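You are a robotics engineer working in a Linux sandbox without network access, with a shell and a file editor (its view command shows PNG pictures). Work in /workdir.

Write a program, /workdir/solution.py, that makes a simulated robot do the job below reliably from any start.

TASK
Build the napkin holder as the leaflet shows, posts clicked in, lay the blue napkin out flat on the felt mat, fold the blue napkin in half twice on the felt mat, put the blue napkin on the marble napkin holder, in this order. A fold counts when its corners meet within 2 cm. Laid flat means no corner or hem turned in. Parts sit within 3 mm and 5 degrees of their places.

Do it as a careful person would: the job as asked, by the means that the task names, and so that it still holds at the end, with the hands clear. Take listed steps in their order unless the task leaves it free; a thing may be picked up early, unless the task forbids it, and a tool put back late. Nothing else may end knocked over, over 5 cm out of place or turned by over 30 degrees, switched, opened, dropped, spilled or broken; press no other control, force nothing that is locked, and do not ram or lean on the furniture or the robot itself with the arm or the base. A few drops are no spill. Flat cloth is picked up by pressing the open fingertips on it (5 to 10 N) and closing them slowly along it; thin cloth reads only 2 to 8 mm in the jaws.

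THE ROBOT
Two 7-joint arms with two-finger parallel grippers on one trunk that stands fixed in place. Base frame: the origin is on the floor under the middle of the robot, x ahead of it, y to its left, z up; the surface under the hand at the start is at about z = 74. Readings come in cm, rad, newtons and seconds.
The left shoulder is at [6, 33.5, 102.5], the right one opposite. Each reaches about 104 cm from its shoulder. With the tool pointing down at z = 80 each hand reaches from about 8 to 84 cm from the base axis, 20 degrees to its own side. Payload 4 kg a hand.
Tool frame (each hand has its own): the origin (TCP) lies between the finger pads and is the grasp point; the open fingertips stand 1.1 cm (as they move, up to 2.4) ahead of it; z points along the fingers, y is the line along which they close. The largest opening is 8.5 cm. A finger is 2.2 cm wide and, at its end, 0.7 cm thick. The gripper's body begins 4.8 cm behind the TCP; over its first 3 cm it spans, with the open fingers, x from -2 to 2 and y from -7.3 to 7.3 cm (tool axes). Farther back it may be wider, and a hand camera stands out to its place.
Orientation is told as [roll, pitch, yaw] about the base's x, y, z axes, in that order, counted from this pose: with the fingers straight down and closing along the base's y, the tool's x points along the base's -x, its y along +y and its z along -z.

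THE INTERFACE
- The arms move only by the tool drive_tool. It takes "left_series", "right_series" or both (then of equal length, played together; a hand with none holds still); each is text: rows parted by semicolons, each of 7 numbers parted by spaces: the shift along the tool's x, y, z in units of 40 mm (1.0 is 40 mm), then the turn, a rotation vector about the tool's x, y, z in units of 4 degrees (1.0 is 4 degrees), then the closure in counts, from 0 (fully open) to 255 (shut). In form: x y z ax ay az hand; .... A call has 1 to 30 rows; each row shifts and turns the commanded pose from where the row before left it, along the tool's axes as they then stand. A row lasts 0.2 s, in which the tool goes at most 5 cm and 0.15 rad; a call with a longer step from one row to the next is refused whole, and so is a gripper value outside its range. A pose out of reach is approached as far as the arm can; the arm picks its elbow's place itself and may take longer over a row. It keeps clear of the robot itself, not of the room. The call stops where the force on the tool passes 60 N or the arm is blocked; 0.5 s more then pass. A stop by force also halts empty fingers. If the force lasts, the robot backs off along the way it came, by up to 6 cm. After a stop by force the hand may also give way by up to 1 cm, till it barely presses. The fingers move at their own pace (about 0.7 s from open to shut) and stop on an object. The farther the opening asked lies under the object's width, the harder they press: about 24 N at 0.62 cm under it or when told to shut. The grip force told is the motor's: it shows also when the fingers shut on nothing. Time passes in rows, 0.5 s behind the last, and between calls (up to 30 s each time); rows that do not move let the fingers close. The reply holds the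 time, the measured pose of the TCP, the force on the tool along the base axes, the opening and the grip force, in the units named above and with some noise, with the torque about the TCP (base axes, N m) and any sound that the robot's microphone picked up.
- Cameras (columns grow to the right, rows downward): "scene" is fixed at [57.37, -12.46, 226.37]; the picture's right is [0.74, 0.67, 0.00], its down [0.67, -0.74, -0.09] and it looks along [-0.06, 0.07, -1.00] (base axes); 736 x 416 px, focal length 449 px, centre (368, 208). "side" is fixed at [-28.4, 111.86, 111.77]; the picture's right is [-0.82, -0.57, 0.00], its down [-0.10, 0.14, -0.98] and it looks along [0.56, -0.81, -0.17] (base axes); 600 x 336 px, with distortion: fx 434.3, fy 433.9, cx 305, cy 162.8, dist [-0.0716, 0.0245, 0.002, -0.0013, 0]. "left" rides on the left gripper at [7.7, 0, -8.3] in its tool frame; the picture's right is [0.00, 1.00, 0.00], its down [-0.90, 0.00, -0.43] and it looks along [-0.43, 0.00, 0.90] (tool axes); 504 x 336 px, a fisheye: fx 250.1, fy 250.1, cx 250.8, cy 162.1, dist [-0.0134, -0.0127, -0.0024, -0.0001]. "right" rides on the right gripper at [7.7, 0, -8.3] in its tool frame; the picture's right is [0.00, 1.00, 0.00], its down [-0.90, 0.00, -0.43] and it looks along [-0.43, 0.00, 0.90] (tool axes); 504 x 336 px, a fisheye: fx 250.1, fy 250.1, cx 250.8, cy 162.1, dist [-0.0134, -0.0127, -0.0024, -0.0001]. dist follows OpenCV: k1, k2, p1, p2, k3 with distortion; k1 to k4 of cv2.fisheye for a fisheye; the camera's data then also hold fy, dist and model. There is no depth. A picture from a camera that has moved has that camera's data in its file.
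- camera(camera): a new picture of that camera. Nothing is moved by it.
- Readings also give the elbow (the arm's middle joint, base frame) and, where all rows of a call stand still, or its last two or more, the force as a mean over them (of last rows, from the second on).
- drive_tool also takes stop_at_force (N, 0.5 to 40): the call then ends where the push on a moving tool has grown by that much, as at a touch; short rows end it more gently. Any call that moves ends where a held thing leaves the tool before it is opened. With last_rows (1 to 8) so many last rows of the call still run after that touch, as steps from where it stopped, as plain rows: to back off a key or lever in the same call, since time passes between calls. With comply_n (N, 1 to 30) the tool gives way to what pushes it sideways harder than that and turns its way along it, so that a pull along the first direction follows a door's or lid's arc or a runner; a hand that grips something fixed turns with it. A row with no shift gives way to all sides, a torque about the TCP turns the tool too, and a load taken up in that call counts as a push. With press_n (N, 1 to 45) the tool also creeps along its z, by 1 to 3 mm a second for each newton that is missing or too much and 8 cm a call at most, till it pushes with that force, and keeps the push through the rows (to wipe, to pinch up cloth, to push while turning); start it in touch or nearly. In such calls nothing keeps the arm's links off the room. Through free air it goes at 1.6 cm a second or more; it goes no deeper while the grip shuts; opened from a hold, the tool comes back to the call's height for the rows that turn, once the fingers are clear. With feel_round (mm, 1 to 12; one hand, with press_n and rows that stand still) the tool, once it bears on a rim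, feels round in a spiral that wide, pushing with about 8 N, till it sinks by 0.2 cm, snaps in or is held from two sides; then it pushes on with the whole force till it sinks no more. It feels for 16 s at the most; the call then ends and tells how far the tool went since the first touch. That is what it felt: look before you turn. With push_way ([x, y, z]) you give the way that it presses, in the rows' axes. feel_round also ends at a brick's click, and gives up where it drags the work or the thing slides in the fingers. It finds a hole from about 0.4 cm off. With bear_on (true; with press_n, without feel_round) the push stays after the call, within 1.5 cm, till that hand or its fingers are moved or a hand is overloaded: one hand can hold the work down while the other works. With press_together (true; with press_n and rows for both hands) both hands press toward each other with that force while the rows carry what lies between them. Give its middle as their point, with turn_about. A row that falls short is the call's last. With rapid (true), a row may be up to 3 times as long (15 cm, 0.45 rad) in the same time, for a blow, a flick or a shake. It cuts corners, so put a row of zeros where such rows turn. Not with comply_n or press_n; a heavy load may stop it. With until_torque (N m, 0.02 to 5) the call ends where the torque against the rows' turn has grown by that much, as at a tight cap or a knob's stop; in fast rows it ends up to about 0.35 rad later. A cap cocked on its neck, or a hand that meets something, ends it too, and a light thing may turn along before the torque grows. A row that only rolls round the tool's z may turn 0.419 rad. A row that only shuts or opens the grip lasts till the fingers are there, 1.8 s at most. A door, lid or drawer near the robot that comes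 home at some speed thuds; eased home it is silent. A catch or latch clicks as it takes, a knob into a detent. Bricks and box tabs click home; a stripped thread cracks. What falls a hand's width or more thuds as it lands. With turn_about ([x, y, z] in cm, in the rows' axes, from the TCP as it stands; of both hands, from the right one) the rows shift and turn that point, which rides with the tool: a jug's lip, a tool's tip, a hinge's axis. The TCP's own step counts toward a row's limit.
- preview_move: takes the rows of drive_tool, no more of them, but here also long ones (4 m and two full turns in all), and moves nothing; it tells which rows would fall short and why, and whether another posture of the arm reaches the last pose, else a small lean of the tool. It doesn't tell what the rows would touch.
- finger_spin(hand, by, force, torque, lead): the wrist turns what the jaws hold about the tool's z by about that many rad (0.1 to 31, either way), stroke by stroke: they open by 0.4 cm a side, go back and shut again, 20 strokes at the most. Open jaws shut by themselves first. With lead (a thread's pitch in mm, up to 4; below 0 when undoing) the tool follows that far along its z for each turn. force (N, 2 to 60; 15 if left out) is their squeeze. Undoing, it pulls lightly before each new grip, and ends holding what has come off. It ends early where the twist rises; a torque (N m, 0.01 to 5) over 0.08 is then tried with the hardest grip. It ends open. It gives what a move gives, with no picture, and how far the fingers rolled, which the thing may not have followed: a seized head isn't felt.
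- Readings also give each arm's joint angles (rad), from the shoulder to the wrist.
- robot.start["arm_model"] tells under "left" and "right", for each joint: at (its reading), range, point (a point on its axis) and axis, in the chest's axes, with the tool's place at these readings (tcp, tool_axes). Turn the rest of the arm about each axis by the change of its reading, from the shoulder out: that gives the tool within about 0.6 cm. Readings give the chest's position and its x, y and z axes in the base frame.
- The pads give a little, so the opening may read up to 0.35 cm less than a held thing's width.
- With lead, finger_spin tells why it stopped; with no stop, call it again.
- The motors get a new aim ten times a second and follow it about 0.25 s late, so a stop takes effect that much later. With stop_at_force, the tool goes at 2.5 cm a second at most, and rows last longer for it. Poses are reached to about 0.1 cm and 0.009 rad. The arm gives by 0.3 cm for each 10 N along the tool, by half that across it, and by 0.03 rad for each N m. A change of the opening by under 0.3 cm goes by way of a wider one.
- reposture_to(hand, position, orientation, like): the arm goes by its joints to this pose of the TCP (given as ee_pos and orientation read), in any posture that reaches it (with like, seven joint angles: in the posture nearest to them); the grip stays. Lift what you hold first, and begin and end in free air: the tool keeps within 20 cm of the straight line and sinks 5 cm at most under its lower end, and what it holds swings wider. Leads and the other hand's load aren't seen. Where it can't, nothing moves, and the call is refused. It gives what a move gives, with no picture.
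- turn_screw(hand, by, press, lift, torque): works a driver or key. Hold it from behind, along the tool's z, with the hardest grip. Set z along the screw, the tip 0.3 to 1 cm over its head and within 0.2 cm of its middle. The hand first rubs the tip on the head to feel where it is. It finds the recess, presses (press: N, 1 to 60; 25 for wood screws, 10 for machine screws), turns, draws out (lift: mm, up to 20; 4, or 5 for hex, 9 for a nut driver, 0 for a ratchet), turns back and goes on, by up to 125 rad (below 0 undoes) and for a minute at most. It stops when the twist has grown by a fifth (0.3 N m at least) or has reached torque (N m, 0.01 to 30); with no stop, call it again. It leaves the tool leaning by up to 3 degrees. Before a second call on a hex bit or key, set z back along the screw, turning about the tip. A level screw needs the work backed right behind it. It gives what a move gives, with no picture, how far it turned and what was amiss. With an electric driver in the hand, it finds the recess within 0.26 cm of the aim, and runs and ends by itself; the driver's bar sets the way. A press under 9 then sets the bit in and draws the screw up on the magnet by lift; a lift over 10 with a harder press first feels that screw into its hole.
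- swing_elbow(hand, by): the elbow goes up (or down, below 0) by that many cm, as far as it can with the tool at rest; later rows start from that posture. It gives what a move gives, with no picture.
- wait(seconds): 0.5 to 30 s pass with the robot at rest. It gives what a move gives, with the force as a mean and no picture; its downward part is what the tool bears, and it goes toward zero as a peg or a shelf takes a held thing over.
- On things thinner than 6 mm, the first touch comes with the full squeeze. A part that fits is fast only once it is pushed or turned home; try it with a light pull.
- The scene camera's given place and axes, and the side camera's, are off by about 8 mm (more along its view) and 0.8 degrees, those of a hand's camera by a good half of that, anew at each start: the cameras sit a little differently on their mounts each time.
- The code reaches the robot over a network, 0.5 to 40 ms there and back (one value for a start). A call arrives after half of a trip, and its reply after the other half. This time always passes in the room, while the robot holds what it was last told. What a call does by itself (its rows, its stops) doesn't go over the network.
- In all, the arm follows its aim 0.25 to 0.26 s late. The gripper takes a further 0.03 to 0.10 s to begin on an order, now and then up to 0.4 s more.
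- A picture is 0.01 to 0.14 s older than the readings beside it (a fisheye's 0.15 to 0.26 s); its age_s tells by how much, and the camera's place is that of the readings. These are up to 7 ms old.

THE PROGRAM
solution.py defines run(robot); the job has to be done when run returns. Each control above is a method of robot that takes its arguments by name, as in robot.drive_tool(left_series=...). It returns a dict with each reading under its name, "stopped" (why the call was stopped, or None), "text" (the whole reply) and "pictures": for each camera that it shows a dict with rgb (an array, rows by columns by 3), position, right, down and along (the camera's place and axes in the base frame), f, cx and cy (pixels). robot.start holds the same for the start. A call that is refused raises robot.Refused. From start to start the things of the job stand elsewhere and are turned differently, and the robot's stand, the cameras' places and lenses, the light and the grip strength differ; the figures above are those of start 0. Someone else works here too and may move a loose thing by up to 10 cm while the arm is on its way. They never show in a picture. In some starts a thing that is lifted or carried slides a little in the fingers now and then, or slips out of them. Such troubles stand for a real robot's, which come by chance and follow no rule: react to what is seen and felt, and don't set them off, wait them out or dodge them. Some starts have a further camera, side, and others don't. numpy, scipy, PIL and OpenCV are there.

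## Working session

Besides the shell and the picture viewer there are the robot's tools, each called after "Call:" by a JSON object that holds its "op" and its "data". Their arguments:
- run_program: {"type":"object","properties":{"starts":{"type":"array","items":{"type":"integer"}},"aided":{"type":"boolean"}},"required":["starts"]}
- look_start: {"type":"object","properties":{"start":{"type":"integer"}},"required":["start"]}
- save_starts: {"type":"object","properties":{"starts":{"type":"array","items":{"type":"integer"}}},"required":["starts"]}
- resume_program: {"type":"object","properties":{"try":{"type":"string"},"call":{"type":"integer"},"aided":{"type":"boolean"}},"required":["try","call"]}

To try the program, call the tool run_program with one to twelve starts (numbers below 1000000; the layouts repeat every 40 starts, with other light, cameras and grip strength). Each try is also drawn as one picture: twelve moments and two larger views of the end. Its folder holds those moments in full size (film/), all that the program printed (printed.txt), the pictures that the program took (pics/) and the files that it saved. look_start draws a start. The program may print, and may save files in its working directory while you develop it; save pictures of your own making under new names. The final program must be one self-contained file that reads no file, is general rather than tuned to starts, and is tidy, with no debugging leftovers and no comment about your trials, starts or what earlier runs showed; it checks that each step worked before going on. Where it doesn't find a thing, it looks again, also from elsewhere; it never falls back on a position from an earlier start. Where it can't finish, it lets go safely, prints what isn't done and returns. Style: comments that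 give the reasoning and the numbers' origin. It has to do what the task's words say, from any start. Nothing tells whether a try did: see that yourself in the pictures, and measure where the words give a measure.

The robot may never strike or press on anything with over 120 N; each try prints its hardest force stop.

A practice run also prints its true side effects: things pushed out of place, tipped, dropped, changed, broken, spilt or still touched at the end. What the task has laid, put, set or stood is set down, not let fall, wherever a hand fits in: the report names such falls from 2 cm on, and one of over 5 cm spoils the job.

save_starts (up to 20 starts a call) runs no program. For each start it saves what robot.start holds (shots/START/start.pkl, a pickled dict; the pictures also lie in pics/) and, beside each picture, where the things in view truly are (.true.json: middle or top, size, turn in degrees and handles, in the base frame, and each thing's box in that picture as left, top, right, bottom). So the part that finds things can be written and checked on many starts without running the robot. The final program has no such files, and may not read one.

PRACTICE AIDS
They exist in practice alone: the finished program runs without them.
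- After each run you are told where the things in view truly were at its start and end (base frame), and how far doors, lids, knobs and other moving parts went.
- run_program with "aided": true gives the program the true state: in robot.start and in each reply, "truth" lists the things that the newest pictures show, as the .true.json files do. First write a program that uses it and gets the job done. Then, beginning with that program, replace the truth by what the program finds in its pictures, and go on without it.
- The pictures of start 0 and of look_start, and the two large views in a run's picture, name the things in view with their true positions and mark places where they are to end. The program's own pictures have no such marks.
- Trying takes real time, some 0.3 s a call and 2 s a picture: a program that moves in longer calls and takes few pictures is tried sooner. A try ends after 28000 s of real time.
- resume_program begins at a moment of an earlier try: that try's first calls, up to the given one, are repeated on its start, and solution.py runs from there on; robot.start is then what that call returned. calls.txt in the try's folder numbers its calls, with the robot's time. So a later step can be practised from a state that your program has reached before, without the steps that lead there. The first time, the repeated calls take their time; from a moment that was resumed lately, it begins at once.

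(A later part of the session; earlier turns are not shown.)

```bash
        """Let the napkin hang from one hand and draw it down toward that hand's side.

        The left hand has room for 14 cm of drag. The napkin hangs up to 48 cm.
        """
        mat, runs = self.mat, self.mat.yaw - SIDE[hand] * math.pi / 2
        ahead = max(-6.0, 50 - mat.middle[0])
        if hand == "left":
            up, down = ((12, 49.5), (-15, 52.5)), ((-2, 47), (14, 35), (45, 3.5), (49, 1.5))
        else:
            up, down = ((5, 51), (30, 51)), ((22, 45), (-13, 6), (-15, 1.5))
        now = self.fingertips(hand)
        clear = 126 if self.mat.local(now)[1] < -20 else 98  # over the holder, it must first hang clear of the rails
        up, down = ([at(mat.place(ahead, left), MAT_Z + height) for left, height in part] for part in (up, down))
        return (self.carry([{hand: (position, runs)} for position in [at(now, max(now[2], clear))] + up], speed=20, rest=3)
                and self.carry([{hand: (position, runs)} for position in down]))

    def release(self, hands):
        """Open the hands that are shut and lift them off."""
        arms = self.arms
        hands = [hand for hand in hands if self.side.pop(hand, None) is not None]
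        if hands:
            arms.move({hand: (None, None, grip_for(PINCH)) for hand in hands}, rest=1)
            self.lift_off(hands)

    def lift_off(self, hands):
        self.arms.move({hand: (self.bench.above(hand, self.arms.aim[hand][0][2] + 7), None) for hand in hands}, speed=12)


# ---------------------------------------------------------------------------------------------
# Laying the napkin out
# ---------------------------------------------------------------------------------------------

class Track(Frame):
    """A way along which both hands draw the napkin down, from `first` to `last`."""

    def __init__(self, middle, yaw, first, last):
        super().__init__(middle, yaw)
        self.first, self.last = first, last

    def goal(self, hand, ahead=0.0, span=EDGE, runs=135 * DEG):
        """Where a hand is on this way, with the cloth running off at the angle `runs` from it."""
        side = SIDE[hand] * (1 if self.ahead[0] > 0 else -1)
        return Goal(self.place(ahead, side * span / 2), self.yaw - side * runs, side)


class Spreader(Cloth):
    """Hanging cloth sorts itself: its lowest tip is a true corner, and that trails when the cloth is
    drawn down over the table. So any grip gives one corner, the two grips together give its neighbour,
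    and two neighbours open the whole napkin."""

    def __init__(self, bench):
        super().__init__(bench)
        mat = self.mat
        # The held hem ends 4.7 cm beyond `last`, and upright hands reach to x = 74.5. On the way back, the
        # napkin starts clear of the leaflet; hung by a diagonal, it keeps left of the leaflet and the holder.
        self.forward = Track(mat.middle, mat.yaw, -24, min(13.6, 74.5 - mat.middle[0]))
        self.backward = Track(mat.middle, mat.yaw + math.pi, -18.5, 15.0)
        self.diagonal = Track(mat.place(0, 13), mat.yaw + math.pi, -20, 13)

    def spread(self):
        """Work on the napkin till it lies flat on the mat; returns its outline."""
        bench, mat = self.bench, self.mat
        bench.park("right")
        outline, held_at, smoothed, stuck = self.overview("left", mat.place(0, 15)), [], 0, 0
        for _ in range(14):
            if self.is_flat(outline):
                return outline
            hem = None
            try:
                if smoothed < 2 and self.nearly_flat(outline):
                    smoothed += 1
                    self.smooth(outline)
                else:
                    hem, smoothed = self.best_hem(outline, held_at) if stuck < 2 else None, 0
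                    held_at = self.lay_by_hem(*hem) if hem else self.unravel(outline)
                    note('DONE', bool(held_at), self.bench.robot.n, self.arms.state['clock'])  # DEV
            except bench.robot.Refused:
                held_at = []
            self.let_go()
            bench.park("right")
            outline = self.overview("left", mat.place(-4, 2))
            stuck = stuck + 1 if hem and outline.share < 0.7 else 0
        raise Failed("the napkin does not lie flat")

    def is_flat(self, outline):
        """A corner turned in is blunt and shortens a diagonal; a hem turned in shortens or dents a side."""
        ends = outline.ends
        side, diagonal = (np.linalg.norm(ends - np.roll(ends, k, axis=0), axis=1).min() for k in (1, 2))
        on_mat = np.all(np.abs(self.mat.local(outline.rim)) < MAT_HALF)
        sharp = all(any(norm(corner.xy - end) < 1 and 74 * DEG < corner.angle < 104 * DEG for corner in outline.corners)
                    for end in ends)
        note('FLAT?', outline.share, side, diagonal, outline.dent, on_mat, sharp)  # DEV
        return (on_mat and sharp and outline.share > 0.945 and outline.dent < 1.2
                and side > EDGE - 1.5 and diagonal > EDGE * math.sqrt(2) - 2.6)

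    def nearly_flat(self, outline):
        """Whether each corner lies open and within a short slide of its place."""
        for signs in itertools.product((-1, 1), repeat=2):
            end = outline.end(*signs)
            if norm(self.mat.local(end) - np.array(signs) * EDGE / 2) > 6.5 or not any(
                    norm(corner.xy - end) < 1.5 and 62 * DEG < corner.angle < 110 * DEG for corner in outline.corners):
                return False
        return outline.share > 0.86

    def smooth(self, outline):
        """Slide the corners out to those of a true square with shut fingertips, which draws out the slack."""
        arms, mat = self.arms, self.mat
        off = mat.local(outline.box.middle)
        middle = np.clip(off, -1.0, 1.0)
        first = -1 if off[0] > 0 else 1  # pull the napkin toward the mat's middle rather than push it
        for ahead in (first, -first):
            if ahead != first:
                self.bench.park("right")
                outline = self.overview("left", mat.place(-4, 0))
                if self.is_flat(outline):
                    return
            spots, slides = {}, {}
            for hand in HANDS:
                signs = np.array([ahead, SIDE[hand]])
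                end = outline.end(*signs)
                xy = end + unit(outline.cells[np.linalg.norm(outline.cells - end, axis=1) < 5].mean(0) - end) * 2.2
                slides[hand] = at(mat.place(*(middle + signs * EDGE / 2)) - end, 0)
                spots[hand] = (xy, easy(hand, at(xy + slides[hand][:2] / 2, MAT_Z), mat.yaw + 60 * DEG))
            note('SMOOTH', ahead, *slides.values())  # DEV
            self.bench.rise("right", 92)
            arms.move({hand: tips(at(xy, 88), axes, 255) for hand, (xy, axes) in spots.items()})
            self.land(spots, 0.0, 2)
            arms.move({hand: (arms.aim[hand][0] + slides[hand], None) for hand in HANDS}, speed=4, press_n=3)
            self.lift_off(HANDS)

    def best_hem(self, outline, held_at):
        """Two corners that look like the ends of one hem, by hand, and the track to lay them down on.

        Those last held are the least likely to lie open. The same face stays up on either track, so
        that the pinched corners don't roll over.
        """
        options = []
        for a, b in itertools.permutations(filter(self.can_pinch, outline.corners), 2):
            moving = left_of(unit(b.xy - a.xy))  # from the cloth across the hem; seen this way, a lies on the left
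            if 27 < norm(b.xy - a.xy) < 39.5 and np.mean((outline.cells - a.xy) @ moving > 2) < 0.06:
                onward = abs(wrap(heading(moving) - self.mat.yaw)) < 112 * DEG
                track, corners = (self.forward, dict(zip(HANDS, (a, b)))) if onward else (self.backward, dict(zip(HANDS, (b, a))))
                pinches = {hand: self.pinch_pose(hand, corner, track.goal(hand)) for hand, corner in corners.items()}
                cost = (abs(norm(b.xy - a.xy) - EDGE + 1) / 4 + 0.4 * abs(wrap(heading(moving) - track.yaw))
                        + 0.5 * crowding({hand: tips(at(pinch.xy, MAT_Z), pinch.axes) for hand, pinch in pinches.items()}))
                for hand, corner in corners.items():
                    cost += (abs(corner.angle - 90 * DEG) / (20 * DEG) + 0.4 * pinches[hand].cost
                             + 0.6 * any(norm(corner.xy - xy) < 8 for xy in held_at))
                options.append((cost, corners, track))
        note('HEMS', [(round(o[0], 1), round(o[2].yaw / DEG), [self.mat.local(c.xy).round().tolist() for c in o[1].values()]) for o in options])  # DEV
        options = [option for option in options if option[0] < 9]
        return min(options, key=lambda option: option[0])[1:] if options and outline.share > 0.46 else None

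    def can_pinch(self, corner):
        """Whether there is level table under this corner, away from the holder."""
        spot = corner.xy + corner.inward * 3.3
        ahead, left = self.mat.local(spot)
        return (-19.5 < ahead < 24 and -20 < left < 48.5
                and any(self.is_level_under(spot, heading(corner.inward) + hem * corner.angle / 2) for hem in (1, -1)))

    def unravel(self, outline):
        """From any heap to a napkin laid down by two neighbouring corners. Returns where they lie, or []."""
        mat, bench = self.mat, self.bench
        ends = [corner for corner in outline.corners if self.can_pinch(corner) and corner.angle < 115 * DEG]
        corner = max(ends, key=lambda corner: norm(corner.xy - outline.middle), default=None)
        corner = corner or Corner(outline.middle, -mat.left, math.pi)
        for tries_left in (2, 1, 0):
            if not (self.take_corners({"left": corner}, {"left": Goal(mat.place(0, 15), mat.yaw - math.pi / 2, 1)})
                    and self.draw_out("left")):
                return []
            outline = self.overview("right", mat.place(-5, 8), 108)
            held = self.fingertips("left")[:2]
            corner = outline.tip(unit(outline.middle - held))
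            span = norm(corner.xy - held) - FROM_HEM
            note('SINGLE', span, corner.angle / DEG, corner_off(corner.xy), corner_off(held))  # DEV
            if self.can_pinch(corner) and (span > 34.5 and 60 * DEG < corner.angle < 110 * DEG or not tries_left):
                break
            self.release(["left"])
            bench.park("right")
        else:
            return []
        if not self.take_corners({"right": corner}, {"right": self.forward.goal("right")}):
            return []
        # The farthest that a corner of a square can hang below a chord that starts at its neighbour.
        hang = min(EDGE ** 2 / (self.span() + 3), EDGE - 2)
        if not (self.hang_up(self.diagonal, self.span() - 1, hang, 90 * DEG) and self.draw_down(self.diagonal, hang, 90 * DEG)):
            return []
        self.release(["left"])
        corner = self.overview("left", mat.place(0, 18), 108).tip(mat.ahead)
        length = norm(corner.xy - self.fingertips("right")[:2])
        note('APEX', length, corner.angle / DEG, corner_off(corner.xy), corner_off(self.fingertips("right")))  # DEV
        # Two layers may lie there; set well inside the hems, the fingers take the upper one alone.
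        if 24 < length < EDGE + 2 and self.take_corners({"left": corner}, {"left": self.forward.goal("left")}):
            return self.lay_out(self.forward)
        return []

    def both(self, track, ahead, height, span, runs):
        goals = {hand: track.goal(hand, ahead, span, runs) for hand in HANDS}
        return {hand: (at(goal.xy, MAT_Z + height), goal.runs) for hand, goal in goals.items()}

    def hang_up(self, track, span, hang, runs):
        """Lift the napkin between both hands till it hangs free over the start of a track."""
        now = {hand: self.fingertips(hand)[:2] for hand in HANDS}
        middle = (now["left"] + now["right"]) / 2
        turned = wrap(heading(now["left"] - now["right"]) - heading(track.goal("left").xy - track.goal("right").xy))
        slack = min(self.span() - 2, span)
        ways = [{hand: (at(now[hand] + unit(middle - now[hand]), MAT_Z + 10), self.runs(hand)) for hand in HANDS}]
        # It swings round over the middle of the mat, away from the leaflet and the rails.
        over = self.mat.place(*np.clip(self.mat.local(middle), (-6, 2), (2, 20)))
        for place, k, height in (((middle + over) / 2, 0.7, 0.6), (over, 0.35, 0.9), (over, 0.0, 1.05)):
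            swung = self.both(Track(place, track.yaw, 0, 0), 0, hang * height, slack, runs)
            ways.append({hand: (at(place, 0) + turn(UP * turned * k) @ (position - at(place, 0)), cloth + turned * k)
                         for hand, (position, cloth) in swung.items()})
        return self.carry(ways) and self.carry([self.both(track, track.first, hang + 2.5, span, runs)], speed=12, rest=3)

    def draw_down(self, track, hang, runs, low=0.7):
        """Lay the hanging napkin along a track, a little flatter than 45 degrees so that its end trails."""
        span, travel = self.span(), min(track.last - track.first, hang + 8)
        steps = ((0, 1), (0.28, 0.75), (0.53, 0.5), (0.75, 0.25), (0.95, 0))
        ways = [self.both(track, track.first + travel * k, hang * height + max(0.7, low * (1 - height)), span, runs)
                for k, height in steps]
        return self.carry(ways + [self.both(track, track.last, low, span, runs)], speed=12)

    def lay_by_hem(self, corners, track):
        self.bench.rise("left", 90)
        return self.lay_out(track) if self.take_corners(corners, {hand: track.goal(hand) for hand in HANDS}) else []

    def lay_out(self, track):
        """Hang the napkin up by the hem between the hands, stretch that and lay it down. Returns where they let go."""
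        arms, hang, runs = self.arms, EDGE - FROM_HEM - PINCH / 2, 135 * DEG
        longest = EDGE - 2 * FROM_SIDE + 1.5
        if not self.hang_up(track, min(self.span() - 1, longest - 4), hang, runs):
            return []
        # A hem pulls with 1.5 N when it is straight, and a firm pinch holds 4 N.
        apart = at(unit((self.fingertips("left") - self.fingertips("right"))[:2]), 0) * (longest - self.span()) / 2
        arms.move({hand: (arms.aim[hand][0] + apart * SIDE[hand], None) for hand in HANDS}, speed=0.7, stop_at_force=1.5)
        note('LAY', round(track.yaw / DEG), self.span(), arms.force("left"), arms.force("right"), arms.opening("left"), arms.opening("right"))  # DEV
        arms.move({hand: (arms.aim[hand][0] - unit(apart) * 0.2 * SIDE[hand], None) for hand in HANDS})
        # The strip beyond the pinches hangs down. It stays off the felt, and meets it on a short way back.
        if not (self.draw_down(track, hang, runs, 2.0)
                and self.carry([self.both(track, track.last - 1.3, 0.6, self.span() - 0.2, runs)], speed=6, lean=level)):
            return []
        held_at = [self.fingertips(hand)[:2] for hand in HANDS]
        note('LAID', self.bench.robot.n, gaps_now(1))  # DEV
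        self.unpinch(HANDS, 1.6)
        return held_at
E
python - <<'E'
def sub(path, old, new, count=1):
    s=open(path).read()
    assert s.count(old)>=1, (path, old[:60])
    open(path,'w').write(s.replace(old,new,count))
sub('/workdir/src/37_outline.py','''    def nearest(self, xy):''','''    @cached_property
    def ends(self):
        return np.array([self.end(*signs) for signs in ((1, 1), (-1, 1), (-1, -1), (1, -1))])

    def nearest(self, xy):''')
sub('/workdir/src/37_outline.py','''        ends = [self.end(*signs) for signs in ((1, 1), (-1, 1), (-1, -1), (1, -1))]
        inside = [(self.rim - a) @ left_of(unit(b - a)) for a, b in zip(ends, ends[1:] + ends[:1])]
''','''        inside = [(self.rim - a) @ left_of(unit(b - a)) for a, b in zip(self.ends, np.roll(self.ends, -1, axis=0))]
''')
E
cat > src/70_fold.py <<'E'


# ---------------------------------------------------------------------------------------------
# Folding the napkin and putting it on the holder
# ---------------------------------------------------------------------------------------------

HALF = EDGE / 2
HEM_FLAP, BACK_FLAP = 2.6, 6.3  # so much cloth stands up between the jaws when they clamp the hems or the back
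BEYOND = 1.4  # so far outside the edge the second finger waits


class Folder(Cloth):
    """A pinch takes the upper layer alone. To hold several, one hand pins them with one finger, the other
    hand raises their edge against that finger, and the second finger shuts on them: a clamp."""

    def is_folded(self, outline, size):
        """A layer that falls short by some length leaves the other one longer by half of it."""
        note('FOLDED?', self.bench.robot.n, outline.size, outline.share * EDGE ** 2 / np.prod(size), outline.dent, napkin(), fold_gaps())  # DEV
        return (np.all(outline.size < np.array(size) + 2.5) and outline.share * EDGE ** 2 > 0.85 * np.prod(size)
                and outline.dent < 2.0)

    def first_fold(self, outline):
        """Lift the napkin by the middles of its side hems: both halves hang alike, and are drawn down as one.

        The crease ends on the far side, and the right hand keeps its end. Returns the outline, or None.
        """
        arms, mat, box = self.arms, self.mat, outline.box
        spots = {}
        for hand in HANDS:
            hem = outline.nearest((outline.end(1, SIDE[hand]) + outline.end(-1, SIDE[hand])) / 2)
            spots[hand] = (hem - box.left * SIDE[hand] * 1.3, tool(box.yaw + math.pi / 2))
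            self.side[hand] = 0.0
        self.bench.rise("right", 92)
        arms.move({hand: (at(xy, 95), axes) for hand, (xy, axes) in spots.items()})
        self.pinch(spots)
        if not all(map(self.holds_firmly, HANDS)):
            self.unpinch(HANDS)
            return None
        span, axes = self.span(), tool(mat.yaw + math.pi / 2)
        crease = max(60 - mat.middle[0], 1.5)  # where both hands reach the second fold, with the hems on the mat
        aside = np.clip(mat.local(self.bench.holder.middle)[1] + 38.3, 1.3, 5)  # and the knuckles keep off the holder

        def both(ahead, height):
            return {hand: tips(at(mat.place(ahead, aside + SIDE[hand] * span / 2), MAT_Z + height), axes) for hand in HANDS}

        # The way down runs flat enough to keep the hems trailing, so that they can't curl under.
        if not (self.follow([both(0, 10), both(0, 20), both(crease - 22, 20)], 12, rest=4)
                and self.follow([both(crease - back, height) for back, height in ((20, 16), (14, 9), (6, 3.5), (0, 0.7))],
                                10, rest=2)):
            return None
        self.slip_off("left", mat.ahead, 2.5)
        outline = self.overview("left", mat.place(crease - 15, 3), 100)
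        return outline if self.is_folded(outline, (HALF, EDGE)) else None

    def slip_off(self, hand, direction, length, climb=0.0):
        """Open a hand while it moves on, so that the trailing finger doesn't push the cloth back."""
        position, axes = self.arms.aim[hand]
        self.arms.play({hand: [(position + at(direction, climb) * s, axes, grip_for(min(2 * s, 2.0)))
                               for s in np.arange(0.5, length + 0.1, 0.5)]}, lambda: True)
        self.lift_off([hand])
        del self.side[hand]

    def pin(self, hand, edge, inward, flap, axes):
        """Bear on all layers with the inner finger, `flap` from their edge; the other one just clears the felt."""
        opening = flap + BEYOND
        axes = tilt(axes, inward, -0.18 / opening)
        self.land({hand: (edge + inward * (flap - opening / 2), axes)}, opening, 2)
        self.arms.go(hand, rest=3, press_n=5.5, bear_on=True)

    def clamp(self, hand, inward, flap):
        """Shut the outer finger on the layers that stand up beside the pinning one."""
        arms, opening = self.arms, flap + BEYOND
        position, axes = arms.aim[hand]
        self.side[hand], path = 0.0, []
        for k in np.r_[np.linspace(0, 1, 3 + round(1.2 * opening))[1:], 1, 1, 1]:
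            rise = tip_ahead(opening * (1 - k)) - tip_ahead(opening) + 0.25 * k ** 2
            path.append((position + at(inward * k * opening / 2, rise), axes, grip_for(opening * (1 - k))))
        arms.play({hand: path}, lambda: True)
        note('SHUT', arms.opening("left"), arms.opening("right"), gaps_now(1))  # DEV
        return self.holds(hand)

    def second_fold(self, outline):
        """Carry the right half over onto the left one, by the crease's end and both near corners."""
        arms = self.arms
        near_right, near_left = outline.end(-1, -1), outline.end(-1, 1)
        hem = Frame(near_right, heading(near_left - near_right) - math.pi / 2)
        width, left, ahead = norm(near_left - near_right), at(hem.left, 0), at(hem.ahead, 0)
        pin, held, upright = at(hem.place(1.6, HEM_FLAP), MAT_Z + 0.1), self.fingertips("right"), tool(hem.yaw, 20 * DEG)

        def turned(part):
            """The right hand turns half round with its end of the crease; at first it leans away from the left one."""
            return tilt(tool(hem.yaw + math.pi * (0.5 - part)), hem.ahead, -10 * DEG * (1 - part))

        arms.go("right", *tips(held + UP * 0.6, turned(0)), speed=8)
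        arms.go("left", *tips(at(hem.place(1.6, 14), MAT_Z + 7), upright, grip_for(4.0)))  # under the right forearm
        self.pin("left", hem.place(1.6, 0), hem.left, HEM_FLAP, upright)
        reach = norm(pin - held)
        raised = [{"right": tips(pin + left * s + UP * z + ahead * math.sqrt(reach ** 2 - s ** 2 - z ** 2), turned(part))}
                  for s, z, part in ((-1, 4, 0), (2, 7, 0.2), (5, 8, 0.4), (8, 7, 0.5))]
        if not (self.follow(raised, 8, rest=2) and self.clamp("left", hem.left, HEM_FLAP)):
            self.side.setdefault("left", 0.0)
            return None
        # Each grip goes to its mirror image, and 0.6 cm on for the outer layer's longer way round the back.
        starts = {"left": pin[:2], "right": held[:2]}
        ends = {hand: xy + hem.left * (width + 0.6 - 2 * hem.local(xy)[1]) for hand, xy in starts.items()}
        goals = []
        for k, height, part in ((0.25, 8, 0.5), (0.5, 10, 0.65), (0.75, 5.5, 0.9), (0.92, 2.4, 1), (1, 1.7, 1)):
            places = {hand: at(starts[hand] + (ends[hand] - starts[hand]) * k, MAT_Z + height) for hand in HANDS}
            places["right"] -= ahead * 1.2 * min(1, (part - 0.5) * 2)  # the ridge in its jaws has turned round too
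            leans = [tilt(turned(part), way(outward("right", places["right"])), lean * DEG) for lean in range(0, 31, 5)]
            goals.append({"left": tips(places["left"], tilt(upright, -hem.left, 50 * DEG * (part - 0.5))),
                          "right": tips(places["right"], min(leans, key=lambda axes: strain("right", *tips(places["right"], axes))))})
        if not self.follow(goals, 10, rest=2):
            return None
        note('DOWN2', self.bench.robot.n, gaps_now(1))  # DEV
        self.slip_off("left", hem.left, 3.0, 0.3)
        self.slip_off("right", hem.ahead, 2.5)
        self.bench.find_base()
        outline = self.overview("left", hem.place(7, width * 0.75), 94)
        return outline if self.is_folded(outline, (HALF, HALF)) else None

    def clamp_back(self, outline):
        """Clamp all four layers with the right hand; the left one raises the back by its near end."""
        arms, box = self.arms, outline.box
        back = outline.nearest((outline.end(-1, -1) + outline.end(1, -1)) / 2) + box.ahead * 0.5
        spot = outline.nearest(outline.end(-1, -1) + box.ahead * 2.0) + box.left * (2.6 - PINCH / 2)
        helping, holding = tilt(tool(box.yaw + math.pi, -25 * DEG), box.left, 3 * DEG), tool(box.yaw, -5 * DEG)
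        arms.straighten("left", SWIVEL["left"], 0.3)
        arms.go("left", *tips(at(spot, MAT_Z + 7), helping, grip_for(PINCH)))
        arms.go("right", *tips(at(back - box.left * 12 + box.ahead * 3, MAT_Z + 14), holding, 0))
        self.pin("right", back, box.left, BACK_FLAP, holding)
        # The inner finger pushes a little toward the hems, or the pinch would draw the upper layer from them.
        self.side["left"] = 0.0
        self.pinch({"left": (spot, helping)}, 5, at(box.left, 0) * (PINCH / 2 + 0.6))
        note('HELP', gaps_now(0))  # DEV
        start = arms.aim["left"][0]
        raised = [{"left": (start + at(box.left * left + box.ahead * ahead, up), None)}
                  for left, ahead, up in ((0.3, 0.2, 2), (1.5, 0.6, 3.8), (3.1, 1.0, 4.6))]
        clamped = self.follow(raised, 6, rest=2) and self.clamp("right", box.left, BACK_FLAP)
        self.side.setdefault("right", 0.0)
        arms.go("left", grip=grip_for(2.5), rest=1)
        del self.side["left"]
        arms.shift("left", at(-box.ahead * 4, 7), speed=12)
        self.bench.park("left")
        return clamped

    def put_on_holder(self, outline):
        """Draw the folded napkin by its back over the near rail and down onto the marble. True if it lies well."""
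        arms, holder = self.arms, self.bench.holder
        if not self.clamp_back(outline):
            return False
        # (ahead, left, height) of the fingertips. They sink while the hems are still on the rail, so that
        # these fall flat and don't hang down first.
        ahead, left = holder.local(self.fingertips("right"))
        stops = np.array([(ahead, left, MAT_Z + 1.0), (ahead * 0.9, left - 2, MAT_Z + 1.3), (0, 27, MAT_Z + 1.3),
                          (0, 22, MAT_Z + 1.3), (0, 15, 84.3), (0, 9, 84.3), (0, 5, 81), (0, 2, 78),
                          (0, BACK_FLAP - HALF / 2, MARBLE_Z + 1.0)])
        # The napkin swings in behind the hand like a trailer 9 cm long. The hand turns with it, or
        # the upper layer, which slides most easily, would be twisted against the others.
        goals, place, yaw = [], holder.place(ahead, left), outline.box.yaw
        for left in np.linspace(left, stops[-1, 1], 30)[1:]:
            ahead, z = (np.interp(-left, -stops[:, 1], stops[:, k]) for k in (0, 2))
            step, place = holder.place(ahead, left) - place, holder.place(ahead, left)
            yaw += step @ way(yaw) / 9
            lean = np.interp(left, (0, 9), (15, 0)) * DEG  # the flap is to fall to the right
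            goals.append({"right": tips(at(place, z), tilt(tool(yaw), left_of(way(yaw)), lean))})
        if not self.follow(goals, 9, rest=2):
            return False
        note('DOWN3', self.bench.robot.n, gaps_now(1))  # DEV
        position, axes = arms.aim["right"]
        arms.play({"right": [(position + at(-holder.left * right, up), axes, grip_for(opening)) for right, up, opening in
                             ((0.3, 0.2, 1.2), (0.7, 0.6, 1.8), (1.2, 1.5, 2.0), (2.0, 2.8, 2.0), (3.0, 4.0, 2.0),
                              (4.2, 5.0, 2.0), (5.5, 6.0, 2.0), (6.5, 7.5, 2.0))]}, lambda: True)
        del self.side["right"]
        outline = self.on_holder()
        return bool(outline) and self.is_folded(outline, (HALF, HALF)) and np.abs(holder.local(outline.rim)).max() < MARBLE_HALF

    def on_holder(self):
        """The outline of what lies on the marble."""
        holder = self.bench.holder
        self.bench.rise("right", 92)
        view = self.bench.look_at("right", at(holder.middle, MARBLE_Z), 96, holder.yaw, 20 * DEG, 0)
        outline = find_napkin([view], holder.middle, 20, MARBLE_Z + 0.3)
        note('PUT', outline and holder.local(outline.box.middle), outline and outline.box.yaw / DEG)  # DEV
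        return outline

    def fetch_back(self):
        """If the napkin lies on the holder, bring it to the mat again."""
        holder = self.bench.holder
        self.bench.park("left")
        for depth in (0.0, 1.5, 3.0):
            outline = self.on_holder()
            cells = outline.cells[np.abs(holder.local(outline.cells)).max(1) < 9] if outline else []
            if len(cells) * 0.15 ** 2 < 25:
                return
            xy = holder.place(*np.clip(holder.local(cells.mean(0)) + (depth, 0), -4, 4))
            self.side["right"] = 0.0
            self.arms.go("right", *tips(at(xy, 90), tool(holder.yaw), grip_for(PINCH)))
            self.pinch({"right": (xy, tool(holder.yaw))})
            if self.holds("right"):
                self.draw_out("right")
            self.release(["right"])
E
cat > src/80_run.py <<'E'


# ---------------------------------------------------------------------------------------------
# The job
# ---------------------------------------------------------------------------------------------

STEPS = ("build the holder", "lay the napkin flat", "fold it once", "fold it twice", "put it on the holder")


class Job:
    def __init__(self, robot):
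        self.bench, self.done = Bench(robot), 0  # how many of the steps stand done
        self.builder = self.cloth = None

    def work(self):
        bench = self.bench
        bench.get_ready()
        bench.survey()
        self.builder = Builder(bench)
        self.builder.build()
        note('BUILT', bench.robot.n, bench.arms.state['clock'])  # DEV
        bench.find_base()
        bench.park("right")
        bench.true_camera("left")
        for _ in range(5):
            self.done = 1
            if self.handle_napkin():
                return
            self.cloth.let_go()
            if self.done == 4:
                self.cloth.fetch_back()
        raise Failed("the napkin did not keep its folds")

    def handle_napkin(self):
        """One go at the napkin. Each step looks at what it did; after a miss, all starts from laying it flat."""
        self.cloth = Spreader(self.bench)
        outline = self.cloth.spread()
        note('FLAT', self.bench.robot.n, self.bench.arms.state['clock'])  # DEV
        self.done, self.cloth = 2, Folder(self.bench)
        for step in (self.cloth.first_fold, self.cloth.second_fold, self.cloth.put_on_holder):
            outline = step(outline)
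            if not outline:
                return False
            self.done += 1
        return True

    def stand_back(self):
        """Put down whatever is still held, and take the hands away."""
        if self.cloth:
            self.cloth.let_go()
        elif self.builder and self.builder.holds(0.5):
            self.bench.rise("right", 92)
            self.builder.lay_aside()
        for hand in HANDS:
            self.bench.park(hand)


def run(robot):
    job = Job(robot)
    for part in (job.work, job.stand_back):
        try:
            part()
        except (Failed, robot.Refused) as trouble:
            print("Stopped:", trouble)
    print("Not done: " + ", ".join(STEPS[job.done:]) if job.done < len(STEPS) else "All steps are done.")
E
python - <<'E'
import re
s=open('/workdir/dev/spy.py').read()
s=s.replace("class Spy:","real_run=run; LIMIT=1e9\nclass TimeUp(BaseException): pass\nclass Spy:")
s=s.replace("            s.f.flush()\n            return r","            s.f.flush()\n            if r.get('clock',0)>LIMIT: raise TimeUp()\n            return r")
s=s.replace("    except Exception:","    except TimeUp: s.note('TIMEUP'); print('time up')\n    except Exception:")
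s=s.replace("ROUNDS=6\n","").replace("V=dict(deep=6.0,tilt=2,force=16,lean=20,ell=8)\n","")
open('/workdir/dev/spy.py','w').write(s)
open('/workdir/dev/m2.py','w').write("\nLIMIT=950; DETAIL=1\ndef main(robot): real_run(robot); note('END',robot.n)\n")
open('/workdir/dev/m5.py','w').write('''
DETAIL=1
def main(robot):
    b=restore(robot); f=Folder(b); f.side['right']=0.0
    o=find_napkin([b.look('left')],b.mat.middle,30,MAT_Z+0.3); note('START',gaps_now()); f.is_folded(o,(HALF,EDGE))
    o=f.second_fold(o); note('AT',robot.n)
    note('END',f.put_on_holder(o))
''')
s=open('/workdir/dev/mock.py').read()
s=s.replace("def note(*a): pass","def note(*a): pass\ntruth=lambda *a,**k:''").replace("d=dict(stopped=None,text='')","d=dict(stopped=None,text='',clock=0)")
s=s.replace("'unravel',","'unravel','clamp_back','let_go',").replace("b.look=lambda h:None","b.look=lambda h:None; b.find_base=lambda:b.go_base()\n    b.go_base=lambda:(b.rise('right',92),b.look_at('right',at(b.holder.middle,MARBLE_Z),104,0,10*DEG,0))")
s=s.replace("w=(strain(h,q,R2),C.cramped(q,R2)); a=arm_shape(h,q,R2)\n                if w[0]>2.5 or 0.3<w[1]<5:","w=(strain(h,q,R2),C.cramped(q,R2),crowding(s.P)); a=arm_shape(h,q,R2)\n                if w[0]>2.5 or 0.3<w[1]<2 or w[2]>4:").replace("[0,0])[:2]","[0,0])[:3]")
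s=s.replace("    S.unravel(sq); S.let_go()","    S.unravel(sq); S.let_go(); b.park('left'); b.park('right'); S.side['right']=0; S.arms.go('right',at(m,100),tool(0),255); S.let_go()")
open('/workdir/dev/mock.py','w').write(s)
E
python dev/mock.py 2>&1 | cut -c1-210
```

```text
[47.8  2. ]
   ('second_fold:96 <module><second_fold<pin<land', 'left') [0.0, 0.8, 2.3, 54.5, 36.0, 83.4, 42.8, -15.4, 78.3, 20.2]
   ('second_fold:96 pin<land<shift<go', 'left') [0.0, 0.8, 2.3, 54.5, 35.4, 83.9, 42.8, -15.4, 77.7, 20.2]
   ('second_fold:96 <module><second_fold<pin<go', 'left') [0.0, 0.8, 2.3, 54.4, 34.9, 84.5, 42.8, -15.4, 77.2, 20.2]
   ('second_fold:100 <module><second_fold', 'left') [0.0, 0.5, 2.1, 54.2, 34.6, 84.5, 42.8, -15.1, 77.2, 20.2]
   ('second_fold:113 <module><second_fold<follow', 'left') [5.5, 0.0, 1.6, 34.3, 4.1, 62.3, 42.8, 6.9, 84.5, 24.2]
   ('second_fold:113 <module><second_fold<follow', 'right') [0.0, 0.0, 4.2, 68.5, 60.7, -134.5, 58.5, 18.1, 78.6, 10.0]
   ('second_fold:116 <module><second_fold', 'left') [2.7, 0.0, 4.2, 26.3, 30.2, -123.3, 42.8, 19.7, 78.4, 31.6]
   ('second_fold:116 <module><second_fold<slip_off<lift_off', 'left') [2.2, 0.0, 4.0, 26.8, 26.6, -109.5, 42.8, 22.2, 81.5, 31.6]
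   ('clamp_back:131 put_on_holder<clamp_back<pin<land', 'right') [0.0, 0.0, 10.9, 62.7, 67.1, -37.8, 51.5, 4.5, 81.9, 5.2]
   ('clamp_back:131 pin<land<shift<go', 'right') [0.0, 0.0, 10.5, 62.1, 62.0, -37.6, 51.5, 4.5, 77.5, 5.2]
   ('clamp_back:131 put_on_holder<clamp_back<pin<go', 'right') [0.0, 0.0, 10.5, 62.1, 62.0, -37.6, 51.5, 4.5, 77.5, 5.2]
   ('clamp_back:134 put_on_holder<clamp_back<pinch<land', 'left') [0.0, 0.0, 11.1, 40.2, 24.4, -68.5, 42.8, 2.7, 78.2, 25.2]
   ('clamp_back:134 pinch<land<shift<go', 'left') [0.0, 0.0, 11.1, 40.2, 24.0, -66.6, 42.8, 2.7, 77.7, 25.2]
   ('clamp_back:134 <module><put_on_holder<clamp_back', 'left') [0.0, 0.0, 11.3, 39.2, 22.8, -62.1, 42.8, 3.9, 77.1, 25.2]
   ('clamp_back:134 <module><put_on_holder<clamp_back<pinch', 'left') [0.0, 0.0, 11.3, 38.3, 22.2, -60.4, 42.8, 5.1, 77.4, 25.2]
   ('clamp_back:139 <module><put_on_holder<clamp_back<follow', 'left') [0.0, 0.0, 11.3, 38.3, 22.6, -64.4, 42.9, 5.2, 78.4, 25.2]
   ('clamp_back:139 <module><put_on_holder<clamp_back', 'right') [0.0, 0.0, 11.8, 64.7, 67.7, -40.4, 51.5, 8.3, 78.8, 5.2]
   ('clamp_back:141 <module><put_on_holder<clamp_back<go', 'left') [0.0, 0.0, 11.8, 37.2, 22.8, -76.1, 43.8, 8.2, 82.0, 25.2]
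   ('clamp_back:143 put_on_holder<clamp_back<shift<go', 'left') [0.0, 0.0, 10.9, 37.0, 24.6, -80.7, 42.8, 8.2, 83.8, 25.2]
   ('clamp_back:144 clamp_back<park<rise<go', 'left') [0.0, 0.0, 7.1, 38.1, 36.2, -98.8, 39.8, 8.2, 92.0, 25.2]
   ('clamp_back:144 put_on_holder<clamp_back<park<go', 'left') [0.0, 0.0, 7.0, 37.7, 36.3, -95.7, 39.7, 9.8, 92.6, 24.0]
   ('put_on_holder:167 <module><put_on_holder<follow', 'right') [0.0, 1.2, 0.0, 39.0, 34.8, 12.6, 43.5, -31.0, 82.7, 7.8]
   ('put_on_holder:171 <module>', 'right') [0.0, 1.6, 0.0, 42.0, 43.7, 38.2, 43.5, -41.5, 82.9, 15.0]
   ('unravel:384 unravel<draw_down<carry<follow', 'right') [0.0, 1.9, 0.0, 39.7, 27.4, 21.3, 41.9, -17.7, 77.6, 0.0]
   ('unravel:391 unravel<take_corners<pinch<land', 'left') [0.0, 0.0, 4.8, 68.2, 59.0, -129.4, 63.4, -12.9, 78.4, 15.0]
   ('unravel:391 pinch<land<shift<go', 'left') [0.0, 0.0, 4.9, 68.1, 57.9, -129.2, 63.4, -12.9, 77.3, 15.0]
   ('unravel:391 <module><unravel<take_corners', 'left') [0.0, 0.0, 4.9, 68.1, 57.9, -129.2, 63.4, -12.9, 77.3, 15.0]
   ('unravel:391 <module><unravel<take_corners<pinch', 'left') [0.0, 0.0, 4.9, 68.1, 58.2, -129.2, 63.4, -12.9, 77.6, 15.0]
[ 47.8 -13. ]
   ('second_fold:96 <module><second_fold<pin<land', 'left') [0.0, 0.8, 2.3, 68.0, 59.2, 76.9, 42.8, -30.4, 78.3, 20.2]
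   ('second_fold:96 pin<land<shift<go', 'left') [0.0, 0.8, 2.3, 67.9, 58.7, 77.1, 42.8, -30.4, 77.7, 20.2]
   ('second_fold:96 <module><second_fold<pin<go', 'left') [0.0, 0.8, 2.3, 67.9, 58.1, 77.3, 42.8, -30.4, 77.2, 20.2]
   ('second_fold:100 <module><second_fold', 'left') [0.0, 0.5, 2.1, 67.7, 57.6, 77.5, 42.8, -30.1, 77.2, 20.2]
   ('second_fold:113 <module><second_fold<follow', 'left') [8.0, 0.0, 0.0, 38.6, 1.5, 159.4, 42.8, -3.9, 82.2, 28.0]
   ('second_fold:116 <module><second_fold<slip_off<lift_off', 'left') [2.8, 0.0, 3.4, 31.4, 12.1, -80.1, 42.8, 7.2, 86.2, 31.6]
   ('second_fold:119 second_fold<overview<rise<go', 'left') [3.1, 0.0, 0.0, 32.0, 11.0, -60.2, 42.8, 7.2, 88.0, 31.6]
   ('second_fold:119 second_fold<overview<look_at<go', 'left') [3.7, 0.0, 0.0, 35.6, 9.5, 30.7, 42.7, 4.4, 89.5, 27.4]
   ('clamp_back:131 put_on_holder<clamp_back<pin<land', 'right') [0.0, 0.0, 10.9, 54.7, 55.8, -25.5, 51.5, -10.5, 81.9, 5.2]
   ('clamp_back:131 pin<land<shift<go', 'right') [0.0, 0.0, 10.5, 54.1, 50.3, -25.3, 51.5, -10.5, 77.5, 5.2]
   ('clamp_back:131 put_on_holder<clamp_back<pin<go', 'right') [0.0, 0.0, 10.5, 54.1, 50.3, -25.3, 51.5, -10.5, 77.5, 5.2]
   ('clamp_back:134 put_on_holder<clamp_back<pinch<land', 'left') [0.0, 0.0, 11.1, 53.0, 39.2, -87.0, 42.8, -12.3, 78.2, 25.2]
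   ('clamp_back:134 pinch<land<shift<go', 'left') [0.0, 0.0, 11.1, 53.0, 38.7, -86.4, 42.8, -12.3, 77.7, 25.2]
   ('clamp_back:134 <module><put_on_holder<clamp_back', 'left') [0.0, 0.0, 11.3, 51.9, 36.8, -84.5, 42.8, -11.1, 77.1, 25.2]
   ('clamp_back:134 <module><put_on_holder<clamp_back<pinch', 'left') [0.0, 0.0, 11.3, 50.9, 35.8, -83.8, 42.8, -9.9, 77.4, 25.2]
   ('clamp_back:139 <module><put_on_holder<clamp_back<follow', 'left') [0.0, 0.0, 11.3, 50.8, 36.5, -85.2, 42.9, -9.8, 78.4, 25.2]
   ('clamp_back:139 <module><put_on_holder<clamp_back', 'right') [0.0, 0.0, 11.8, 56.0, 54.3, -28.8, 51.5, -6.7, 78.8, 5.2]
   ('clamp_back:141 <module><put_on_holder<clamp_back<go', 'left') [0.0, 0.0, 11.8, 49.1, 36.9, -89.4, 43.8, -6.8, 82.0, 25.2]
   ('clamp_back:143 put_on_holder<clamp_back<shift<go', 'left') [0.0, 0.0, 10.9, 48.9, 38.8, -90.5, 42.8, -6.8, 83.8, 25.2]
   ('clamp_back:144 clamp_back<park<rise<go', 'left') [0.0, 0.0, 7.1, 49.8, 49.1, -96.7, 39.8, -6.8, 92.0, 25.2]
   ('clamp_back:144 put_on_holder<clamp_back<park<go', 'left') [0.0, 0.0, 6.9, 48.4, 48.1, -91.1, 39.7, -4.5, 92.6, 24.0]
   ('put_on_holder:167 <module><put_on_holder<follow', 'right') [0.0, 1.2, 0.0, 42.4, 40.9, 31.2, 43.5, -46.0, 82.7, 7.8]
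   ('put_on_holder:171 <module>', 'right') [0.0, 1.6, 0.0, 49.7, 55.0, 48.3, 43.5, -56.5, 82.9, 15.0]
   ('unravel:366 take_corners<close_look<look_at<go', 'left') [0.0, 0.0, 12.4, 65.6, 65.6, 133.7, 31.0, -29.3, 88.0, 10.0]
   ('unravel:366 <module><unravel<take_corners<go', 'left') [0.0, 0.0, 14.1, 69.5, 80.2, 137.9, 32.9, -28.9, 86.4, 0.0]
   ('unravel:366 unravel<take_corners<pinch<land', 'left') [0.0, 0.0, 14.1, 68.6, 73.6, 137.9, 32.9, -28.9, 81.4, 0.0]
   ('unravel:366 pinch<land<shift<go', 'left') [0.0, 0.0, 14.1, 68.2, 69.7, 137.9, 32.9, -28.9, 77.9, 0.0]
   ('unravel:366 <module><unravel<take_corners', 'left') [0.0, 0.0, 14.1, 68.2, 69.1, 137.9, 32.9, -28.9, 77.3, 0.0]
   ('unravel:366 <module><unravel<take_corners<pinch', 'left') [0.0, 0.0, 14.1, 68.2, 69.4, 137.9, 32.9, -28.9, 77.6, 0.0]
   ('unravel:367 unravel<draw_out<carry<follow', 'left') [0.0, 0.0, 13.7, 68.0, 69.5, 129.9, 32.9, -28.8, 79.0, 0.6]
   ('unravel:384 unravel<draw_down<carry<follow', 'right') [0.0, 2.0, 0.0, 35.0, 23.5, 43.7, 39.6, -32.7, 77.6, 1.7]
   ('unravel:391 take_corners<close_look<look_at<go', 'left') [0.0, 0.0, 8.3, 67.5, 51.6, 50.4, 56.5, -27.3, 88.0, 30.0]
   ('unravel:391 <module><unravel<take_corners<go', 'left') [0.0, 0.0, 6.7, 69.1, 53.4, 46.7, 59.5, -27.4, 87.1, 30.0]
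   ('unravel:391 unravel<take_corners<pinch<land', 'left') [0.3, 0.0, 5.8, 70.3, 52.4, 44.6, 62.5, -27.5, 82.5, 30.0]
   ('unravel:391 pinch<land<shift<go', 'left') [0.0, 0.0, 5.5, 70.0, 47.4, 47.3, 62.5, -27.5, 77.0, 30.0]
   ('unravel:391 <module><unravel<take_corners', 'left') [0.0, 0.0, 5.5, 70.0, 47.4, 47.3, 62.5, -27.5, 77.0, 30.0]
   ('unravel:391 <module><unravel<take_corners<pinch', 'left') [0.0, 0.0, 5.5, 70.0, 47.6, 47.2, 62.5, -27.5, 77.3, 30.0]
[62.8  2. ]
   ('second_fold:96 <module><second_fold<pin<land', 'left') [0.0, 0.0, 6.6, 57.2, 42.3, 73.5, 47.1, -15.4, 82.7, 20.2]
   ('second_fold:96 pin<land<shift<go', 'left') [0.0, 0.7, 2.9, 56.7, 37.0, 77.3, 47.1, -15.4, 77.7, 20.2]
   ('second_fold:96 <module><second_fold<pin<go', 'left') [0.0, 0.7, 2.5, 56.6, 36.4, 77.8, 47.1, -15.4, 77.2, 20.2]
   ('second_fold:100 <module><second_fold', 'left') [0.0, 0.4, 3.2, 56.4, 36.1, 77.8, 47.1, -15.1, 77.2, 20.2]
   ('second_fold:113 <module><second_fold<follow', 'left') [0.0, 0.0, 6.4, 50.8, 37.6, 71.6, 47.1, -5.5, 84.8, 20.0]
   ('second_fold:113 <module><second_fold<follow', 'right') [0.0, 0.0, 4.4, 68.8, 55.7, -132.3, 62.7, 17.9, 78.6, 15.0]
   ('second_fold:116 <module><second_fold', 'left') [0.0, 0.0, 4.4, 30.6, 26.1, -111.2, 47.1, 19.7, 78.4, 31.6]
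   ('second_fold:116 <module><second_fold<slip_off<lift_off', 'left') [0.0, 0.0, 4.9, 32.1, 24.5, -72.3, 47.1, 22.2, 86.2, 31.6]
   ('second_fold:117 <module><second_fold', 'right') [0.0, 0.0, 4.5, 69.1, 56.7, -132.0, 63.2, 17.9, 78.6, 15.0]
   ('clamp_back:131 put_on_holder<clamp_back<pin<land', 'right') [0.0, 0.0, 10.9, 66.1, 73.2, -35.8, 55.8, 4.5, 81.9, 5.2]
   ('clamp_back:131 pin<land<shift<go', 'right') [0.0, 0.0, 10.5, 65.5, 68.3, -35.6, 55.8, 4.5, 77.5, 5.2]
   ('clamp_back:131 put_on_holder<clamp_back<pin<go', 'right') [0.0, 0.0, 10.5, 65.5, 68.3, -35.6, 55.8, 4.5, 77.5, 5.2]
   ('clamp_back:134 put_on_holder<clamp_back<pinch<land', 'left') [0.0, 0.0, 11.1, 42.9, 24.3, -78.3, 47.1, 2.7, 78.2, 25.2]
   ('clamp_back:134 pinch<land<shift<go', 'left') [0.0, 0.0, 11.1, 42.9, 23.9, -76.6, 47.1, 2.7, 77.7, 25.2]
   ('clamp_back:134 <module><put_on_holder<clamp_back', 'left') [0.0, 0.0, 11.3, 41.9, 22.5, -72.7, 47.1, 3.9, 77.1, 25.2]
   ('clamp_back:134 <module><put_on_holder<clamp_back<pinch', 'left') [0.0, 0.0, 11.3, 41.1, 21.8, -71.4, 47.1, 5.1, 77.4, 25.2]
   ('clamp_back:139 <module><put_on_holder<clamp_back<follow', 'left') [0.0, 0.0, 11.3, 41.1, 22.3, -75.1, 47.2, 5.2, 78.4, 25.2]
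   ('clamp_back:139 <module><put_on_holder<clamp_back', 'right') [0.0, 0.0, 11.8, 68.0, 74.6, -38.4, 55.8, 8.3, 78.8, 5.2]
   ('clamp_back:141 <module><put_on_holder<clamp_back<go', 'left') [0.0, 0.0, 11.8, 40.2, 22.7, -86.6, 48.1, 8.2, 82.0, 25.2]
   ('clamp_back:143 put_on_holder<clamp_back<shift<go', 'left') [0.0, 0.0, 10.9, 39.9, 24.4, -90.3, 47.1, 8.2, 83.8, 25.2]
   ('clamp_back:144 clamp_back<park<rise<go', 'left') [0.0, 0.0, 7.1, 40.6, 35.4, -105.7, 44.1, 8.2, 92.0, 25.2]
   ('clamp_back:144 put_on_holder<clamp_back<park<go', 'left') [0.0, 0.0, 6.8, 40.1, 35.6, -102.4, 43.8, 9.8, 92.6, 24.0]
   ('put_on_holder:167 <module><put_on_holder<follow', 'right') [0.0, 1.2, 0.0, 53.7, 51.0, 8.9, 58.5, -31.0, 82.7, 7.8]
   ('put_on_holder:171 <module>', 'right') [0.0, 1.6, 0.0, 55.9, 58.0, 26.9, 58.5, -41.5, 82.9, 15.0]
   ('lay_by_hem:424 <module><lay_by_hem<lay_out', 'right') [2.9, 0.0, 0.0, 72.9, 85.2, 56.5, 76.7, -16.5, 77.0, 0.0]
   ('unravel:384 unravel<draw_down<carry<follow', 'right') [0.0, 1.9, 0.0, 53.8, 45.1, 8.7, 57.3, -18.5, 77.6, 0.0]
   ('unravel:391 take_corners<close_look<look_at<go', 'left') [0.0, 0.0, 5.9, 66.4, 43.5, 28.9, 71.5, -12.3, 88.0, 30.0]
   ('unravel:391 <module><unravel<take_corners<go', 'left') [0.0, 0.0, 4.9, 67.3, 41.4, 28.4, 74.4, -12.4, 87.0, 32.5]
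   ('unravel:391 unravel<take_corners<pinch<land', 'left') [0.0, 0.0, 4.2, 68.0, 36.1, 29.7, 77.4, -12.5, 82.4, 35.0]
   ('unravel:391 pinch<land<shift<go', 'left') [0.0, 0.0, 4.1, 67.8, 31.6, 32.4, 77.4, -12.5, 77.5, 35.0]
   ('unravel:391 <module><unravel<take_corners', 'left') [0.0, 0.0, 4.1, 67.8, 31.2, 32.7, 77.4, -12.5, 76.9, 35.0]
   ('unravel:391 <module><unravel<take_corners<pinch', 'left') [0.0, 0.0, 4.1, 67.8, 31.4, 32.6, 77.4, -12.5, 77.2, 35.0]
   ('unravel:392 lay_out<hang_up<carry<follow', 'right') [0.0, 0.9, 0.0, 47.3, 39.6, 6.2, 50.0, -18.5, 80.0, 0.0]
   ('unravel:392 <module><unravel<lay_out', 'right') [2.9, 0.0, 0.0, 72.9, 85.2, 56.5, 76.7, -16.5, 77.0, 0.0]
   ('<module>:51 <module><go', 'right') [2.8, 0.0, 0.0, 72.8, 103.2, -32.0, 62.8, 2.0, 100.0, 0.0]
[ 62.8 -13. ]
   ('second_fold:96 <module><second_fold<pin<land', 'left') [0.2, 0.0, 6.8, 70.2, 67.0, 70.1, 47.1, -30.4, 82.7, 20.2]
   ('second_fold:96 pin<land<shift<go', 'left') [0.0, 0.7, 2.3, 69.7, 61.9, 72.0, 47.1, -30.4, 77.7, 20.2]
   ('second_fold:96 <module><second_fold<pin<go', 'left') [0.0, 0.7, 2.3, 69.7, 61.4, 72.2, 47.1, -30.4, 77.2, 20.2]
   ('second_fold:100 <module><second_fold', 'left') [0.0, 0.4, 2.1, 69.4, 60.7, 72.4, 47.1, -30.1, 77.2, 20.2]
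   ('second_fold:113 <module><second_fold<follow', 'left') [0.0, 0.0, 6.4, 63.1, 55.8, 71.3, 47.1, -20.5, 84.8, 20.0]
   ('second_fold:116 <module><second_fold<slip_off<lift_off', 'left') [2.6, 0.0, 3.4, 35.0, 12.7, -61.3, 47.1, 7.2, 86.2, 31.6]
   ('second_fold:119 second_fold<overview<look_at<go', 'left') [2.6, 0.0, 0.0, 38.9, 12.7, 21.0, 47.0, 4.4, 89.5, 27.4]
   ('clamp_back:131 put_on_holder<clamp_back<pin<land', 'right') [0.0, 0.0, 10.9, 58.5, 61.1, -23.8, 55.8, -10.5, 81.9, 5.2]
   ('clamp_back:131 pin<land<shift<go', 'right') [0.0, 0.0, 10.5, 57.9, 55.8, -23.7, 55.8, -10.5, 77.5, 5.2]
   ('clamp_back:131 put_on_holder<clamp_back<pin<go', 'right') [0.0, 0.0, 10.5, 57.9, 55.8, -23.7, 55.8, -10.5, 77.5, 5.2]
   ('clamp_back:134 put_on_holder<clamp_back<pinch<land', 'left') [0.0, 0.0, 11.1, 55.1, 39.8, -93.2, 47.1, -12.3, 78.2, 25.2]
   ('clamp_back:134 pinch<land<shift<go', 'left') [0.0, 0.0, 11.1, 55.1, 39.3, -92.6, 47.1, -12.3, 77.7, 25.2]
   ('clamp_back:134 <module><put_on_holder<clamp_back', 'left') [0.0, 0.0, 11.3, 54.0, 37.4, -91.0, 47.1, -11.1, 77.1, 25.2]
   ('clamp_back:134 <module><put_on_holder<clamp_back<pinch', 'left') [0.0, 0.0, 11.3, 53.0, 36.3, -90.4, 47.1, -9.9, 77.4, 25.2]
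   ('clamp_back:139 <module><put_on_holder<clamp_back<follow', 'left') [0.0, 0.0, 11.3, 53.0, 37.0, -91.7, 47.2, -9.8, 78.4, 25.2]
   ('clamp_back:139 <module><put_on_holder<clamp_back', 'right') [0.0, 0.0, 11.8, 59.8, 59.8, -27.0, 55.8, -6.7, 78.8, 5.2]
   ('clamp_back:141 <module><put_on_holder<clamp_back<go', 'left') [0.0, 0.0, 11.8, 51.4, 37.4, -96.0, 48.1, -6.8, 82.0, 25.2]
   ('clamp_back:143 put_on_holder<clamp_back<shift<go', 'left') [0.0, 0.0, 10.9, 51.2, 39.1, -96.8, 47.1, -6.8, 83.8, 25.2]
   ('clamp_back:144 clamp_back<park<rise<go', 'left') [0.0, 0.0, 7.6, 51.8, 48.8, -102.3, 44.1, -6.8, 92.0, 25.2]
   ('clamp_back:144 put_on_holder<clamp_back<park<go', 'left') [0.0, 0.0, 6.7, 50.3, 47.9, -96.5, 43.8, -4.5, 92.6, 24.0]
   ('put_on_holder:167 <module><put_on_holder<follow', 'right') [0.0, 1.2, 0.0, 56.2, 56.2, 23.4, 58.5, -46.0, 82.7, 7.8]
   ('put_on_holder:171 <module>', 'right') [0.0, 1.6, 0.0, 61.9, 69.4, 36.6, 58.5, -56.5, 82.9, 15.0]
   ('unravel:366 take_corners<close_look<look_at<go', 'left') [0.0, 0.0, 5.2, 66.5, 58.8, 150.0, 43.9, -28.6, 88.0, 15.0]
   ('unravel:384 unravel<draw_down<carry<follow', 'right') [0.0, 1.8, 0.0, 51.7, 42.3, 65.1, 57.3, -33.6, 77.7, 0.0]
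   ('unravel:391 take_corners<close_look<look_at<go', 'left') [0.0, 0.0, 7.1, 69.8, 44.8, 47.7, 68.7, -26.3, 88.0, 40.0]
   ('unravel:391 <module><unravel<take_corners<go', 'left') [8.2, 0.0, 3.9, 78.2, 62.7, 30.9, 77.3, -27.4, 86.0, 35.0]
   ('unravel:391 unravel<take_corners<pinch<land', 'left') [7.9, 0.0, 4.1, 77.9, 60.2, 31.8, 77.4, -27.5, 82.4, 35.0]
   ('unravel:391 pinch<land<shift<go', 'left') [7.7, 0.0, 4.1, 77.7, 56.7, 33.1, 77.4, -27.5, 77.5, 35.0]
   ('unravel:391 <module><unravel<take_corners', 'left') [7.7, 0.0, 4.1, 77.7, 56.3, 33.3, 77.4, -27.5, 76.9, 35.0]
   ('unravel:391 <module><unravel<take_corners<pinch', 'left') [7.7, 0.0, 4.1, 77.7, 56.5, 33.2, 77.4, -27.5, 77.2, 35.0]
   ('unravel:392 lay_out<hang_up<carry<follow', 'left') [5.2, 0.0, 2.5, 75.2, 51.9, 31.7, 77.1, -27.3, 79.4, 38.3]
   ('unravel:392 unravel<lay_out<carry<follow', 'left') [3.4, 0.0, 0.0, 73.4, 89.2, 88.8, 73.3, 4.7, 77.5, 10.0]
   ('unravel:392 lay_out<unpinch<shift<go', 'left') [3.3, 0.0, 0.0, 73.3, 88.4, 88.7, 73.3, 4.7, 77.0, 10.0]
   ('unravel:392 <module><unravel<lay_out', 'left') [6.4, 0.0, 0.0, 76.4, 90.8, 89.1, 76.3, 3.6, 77.0, 10.0]
   ('unravel:392 unravel<lay_out<unpinch<lift_off', 'left') [5.1, 0.0, 0.0, 75.1, 91.8, 89.2, 74.9, 4.2, 78.4, 10.0]
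```

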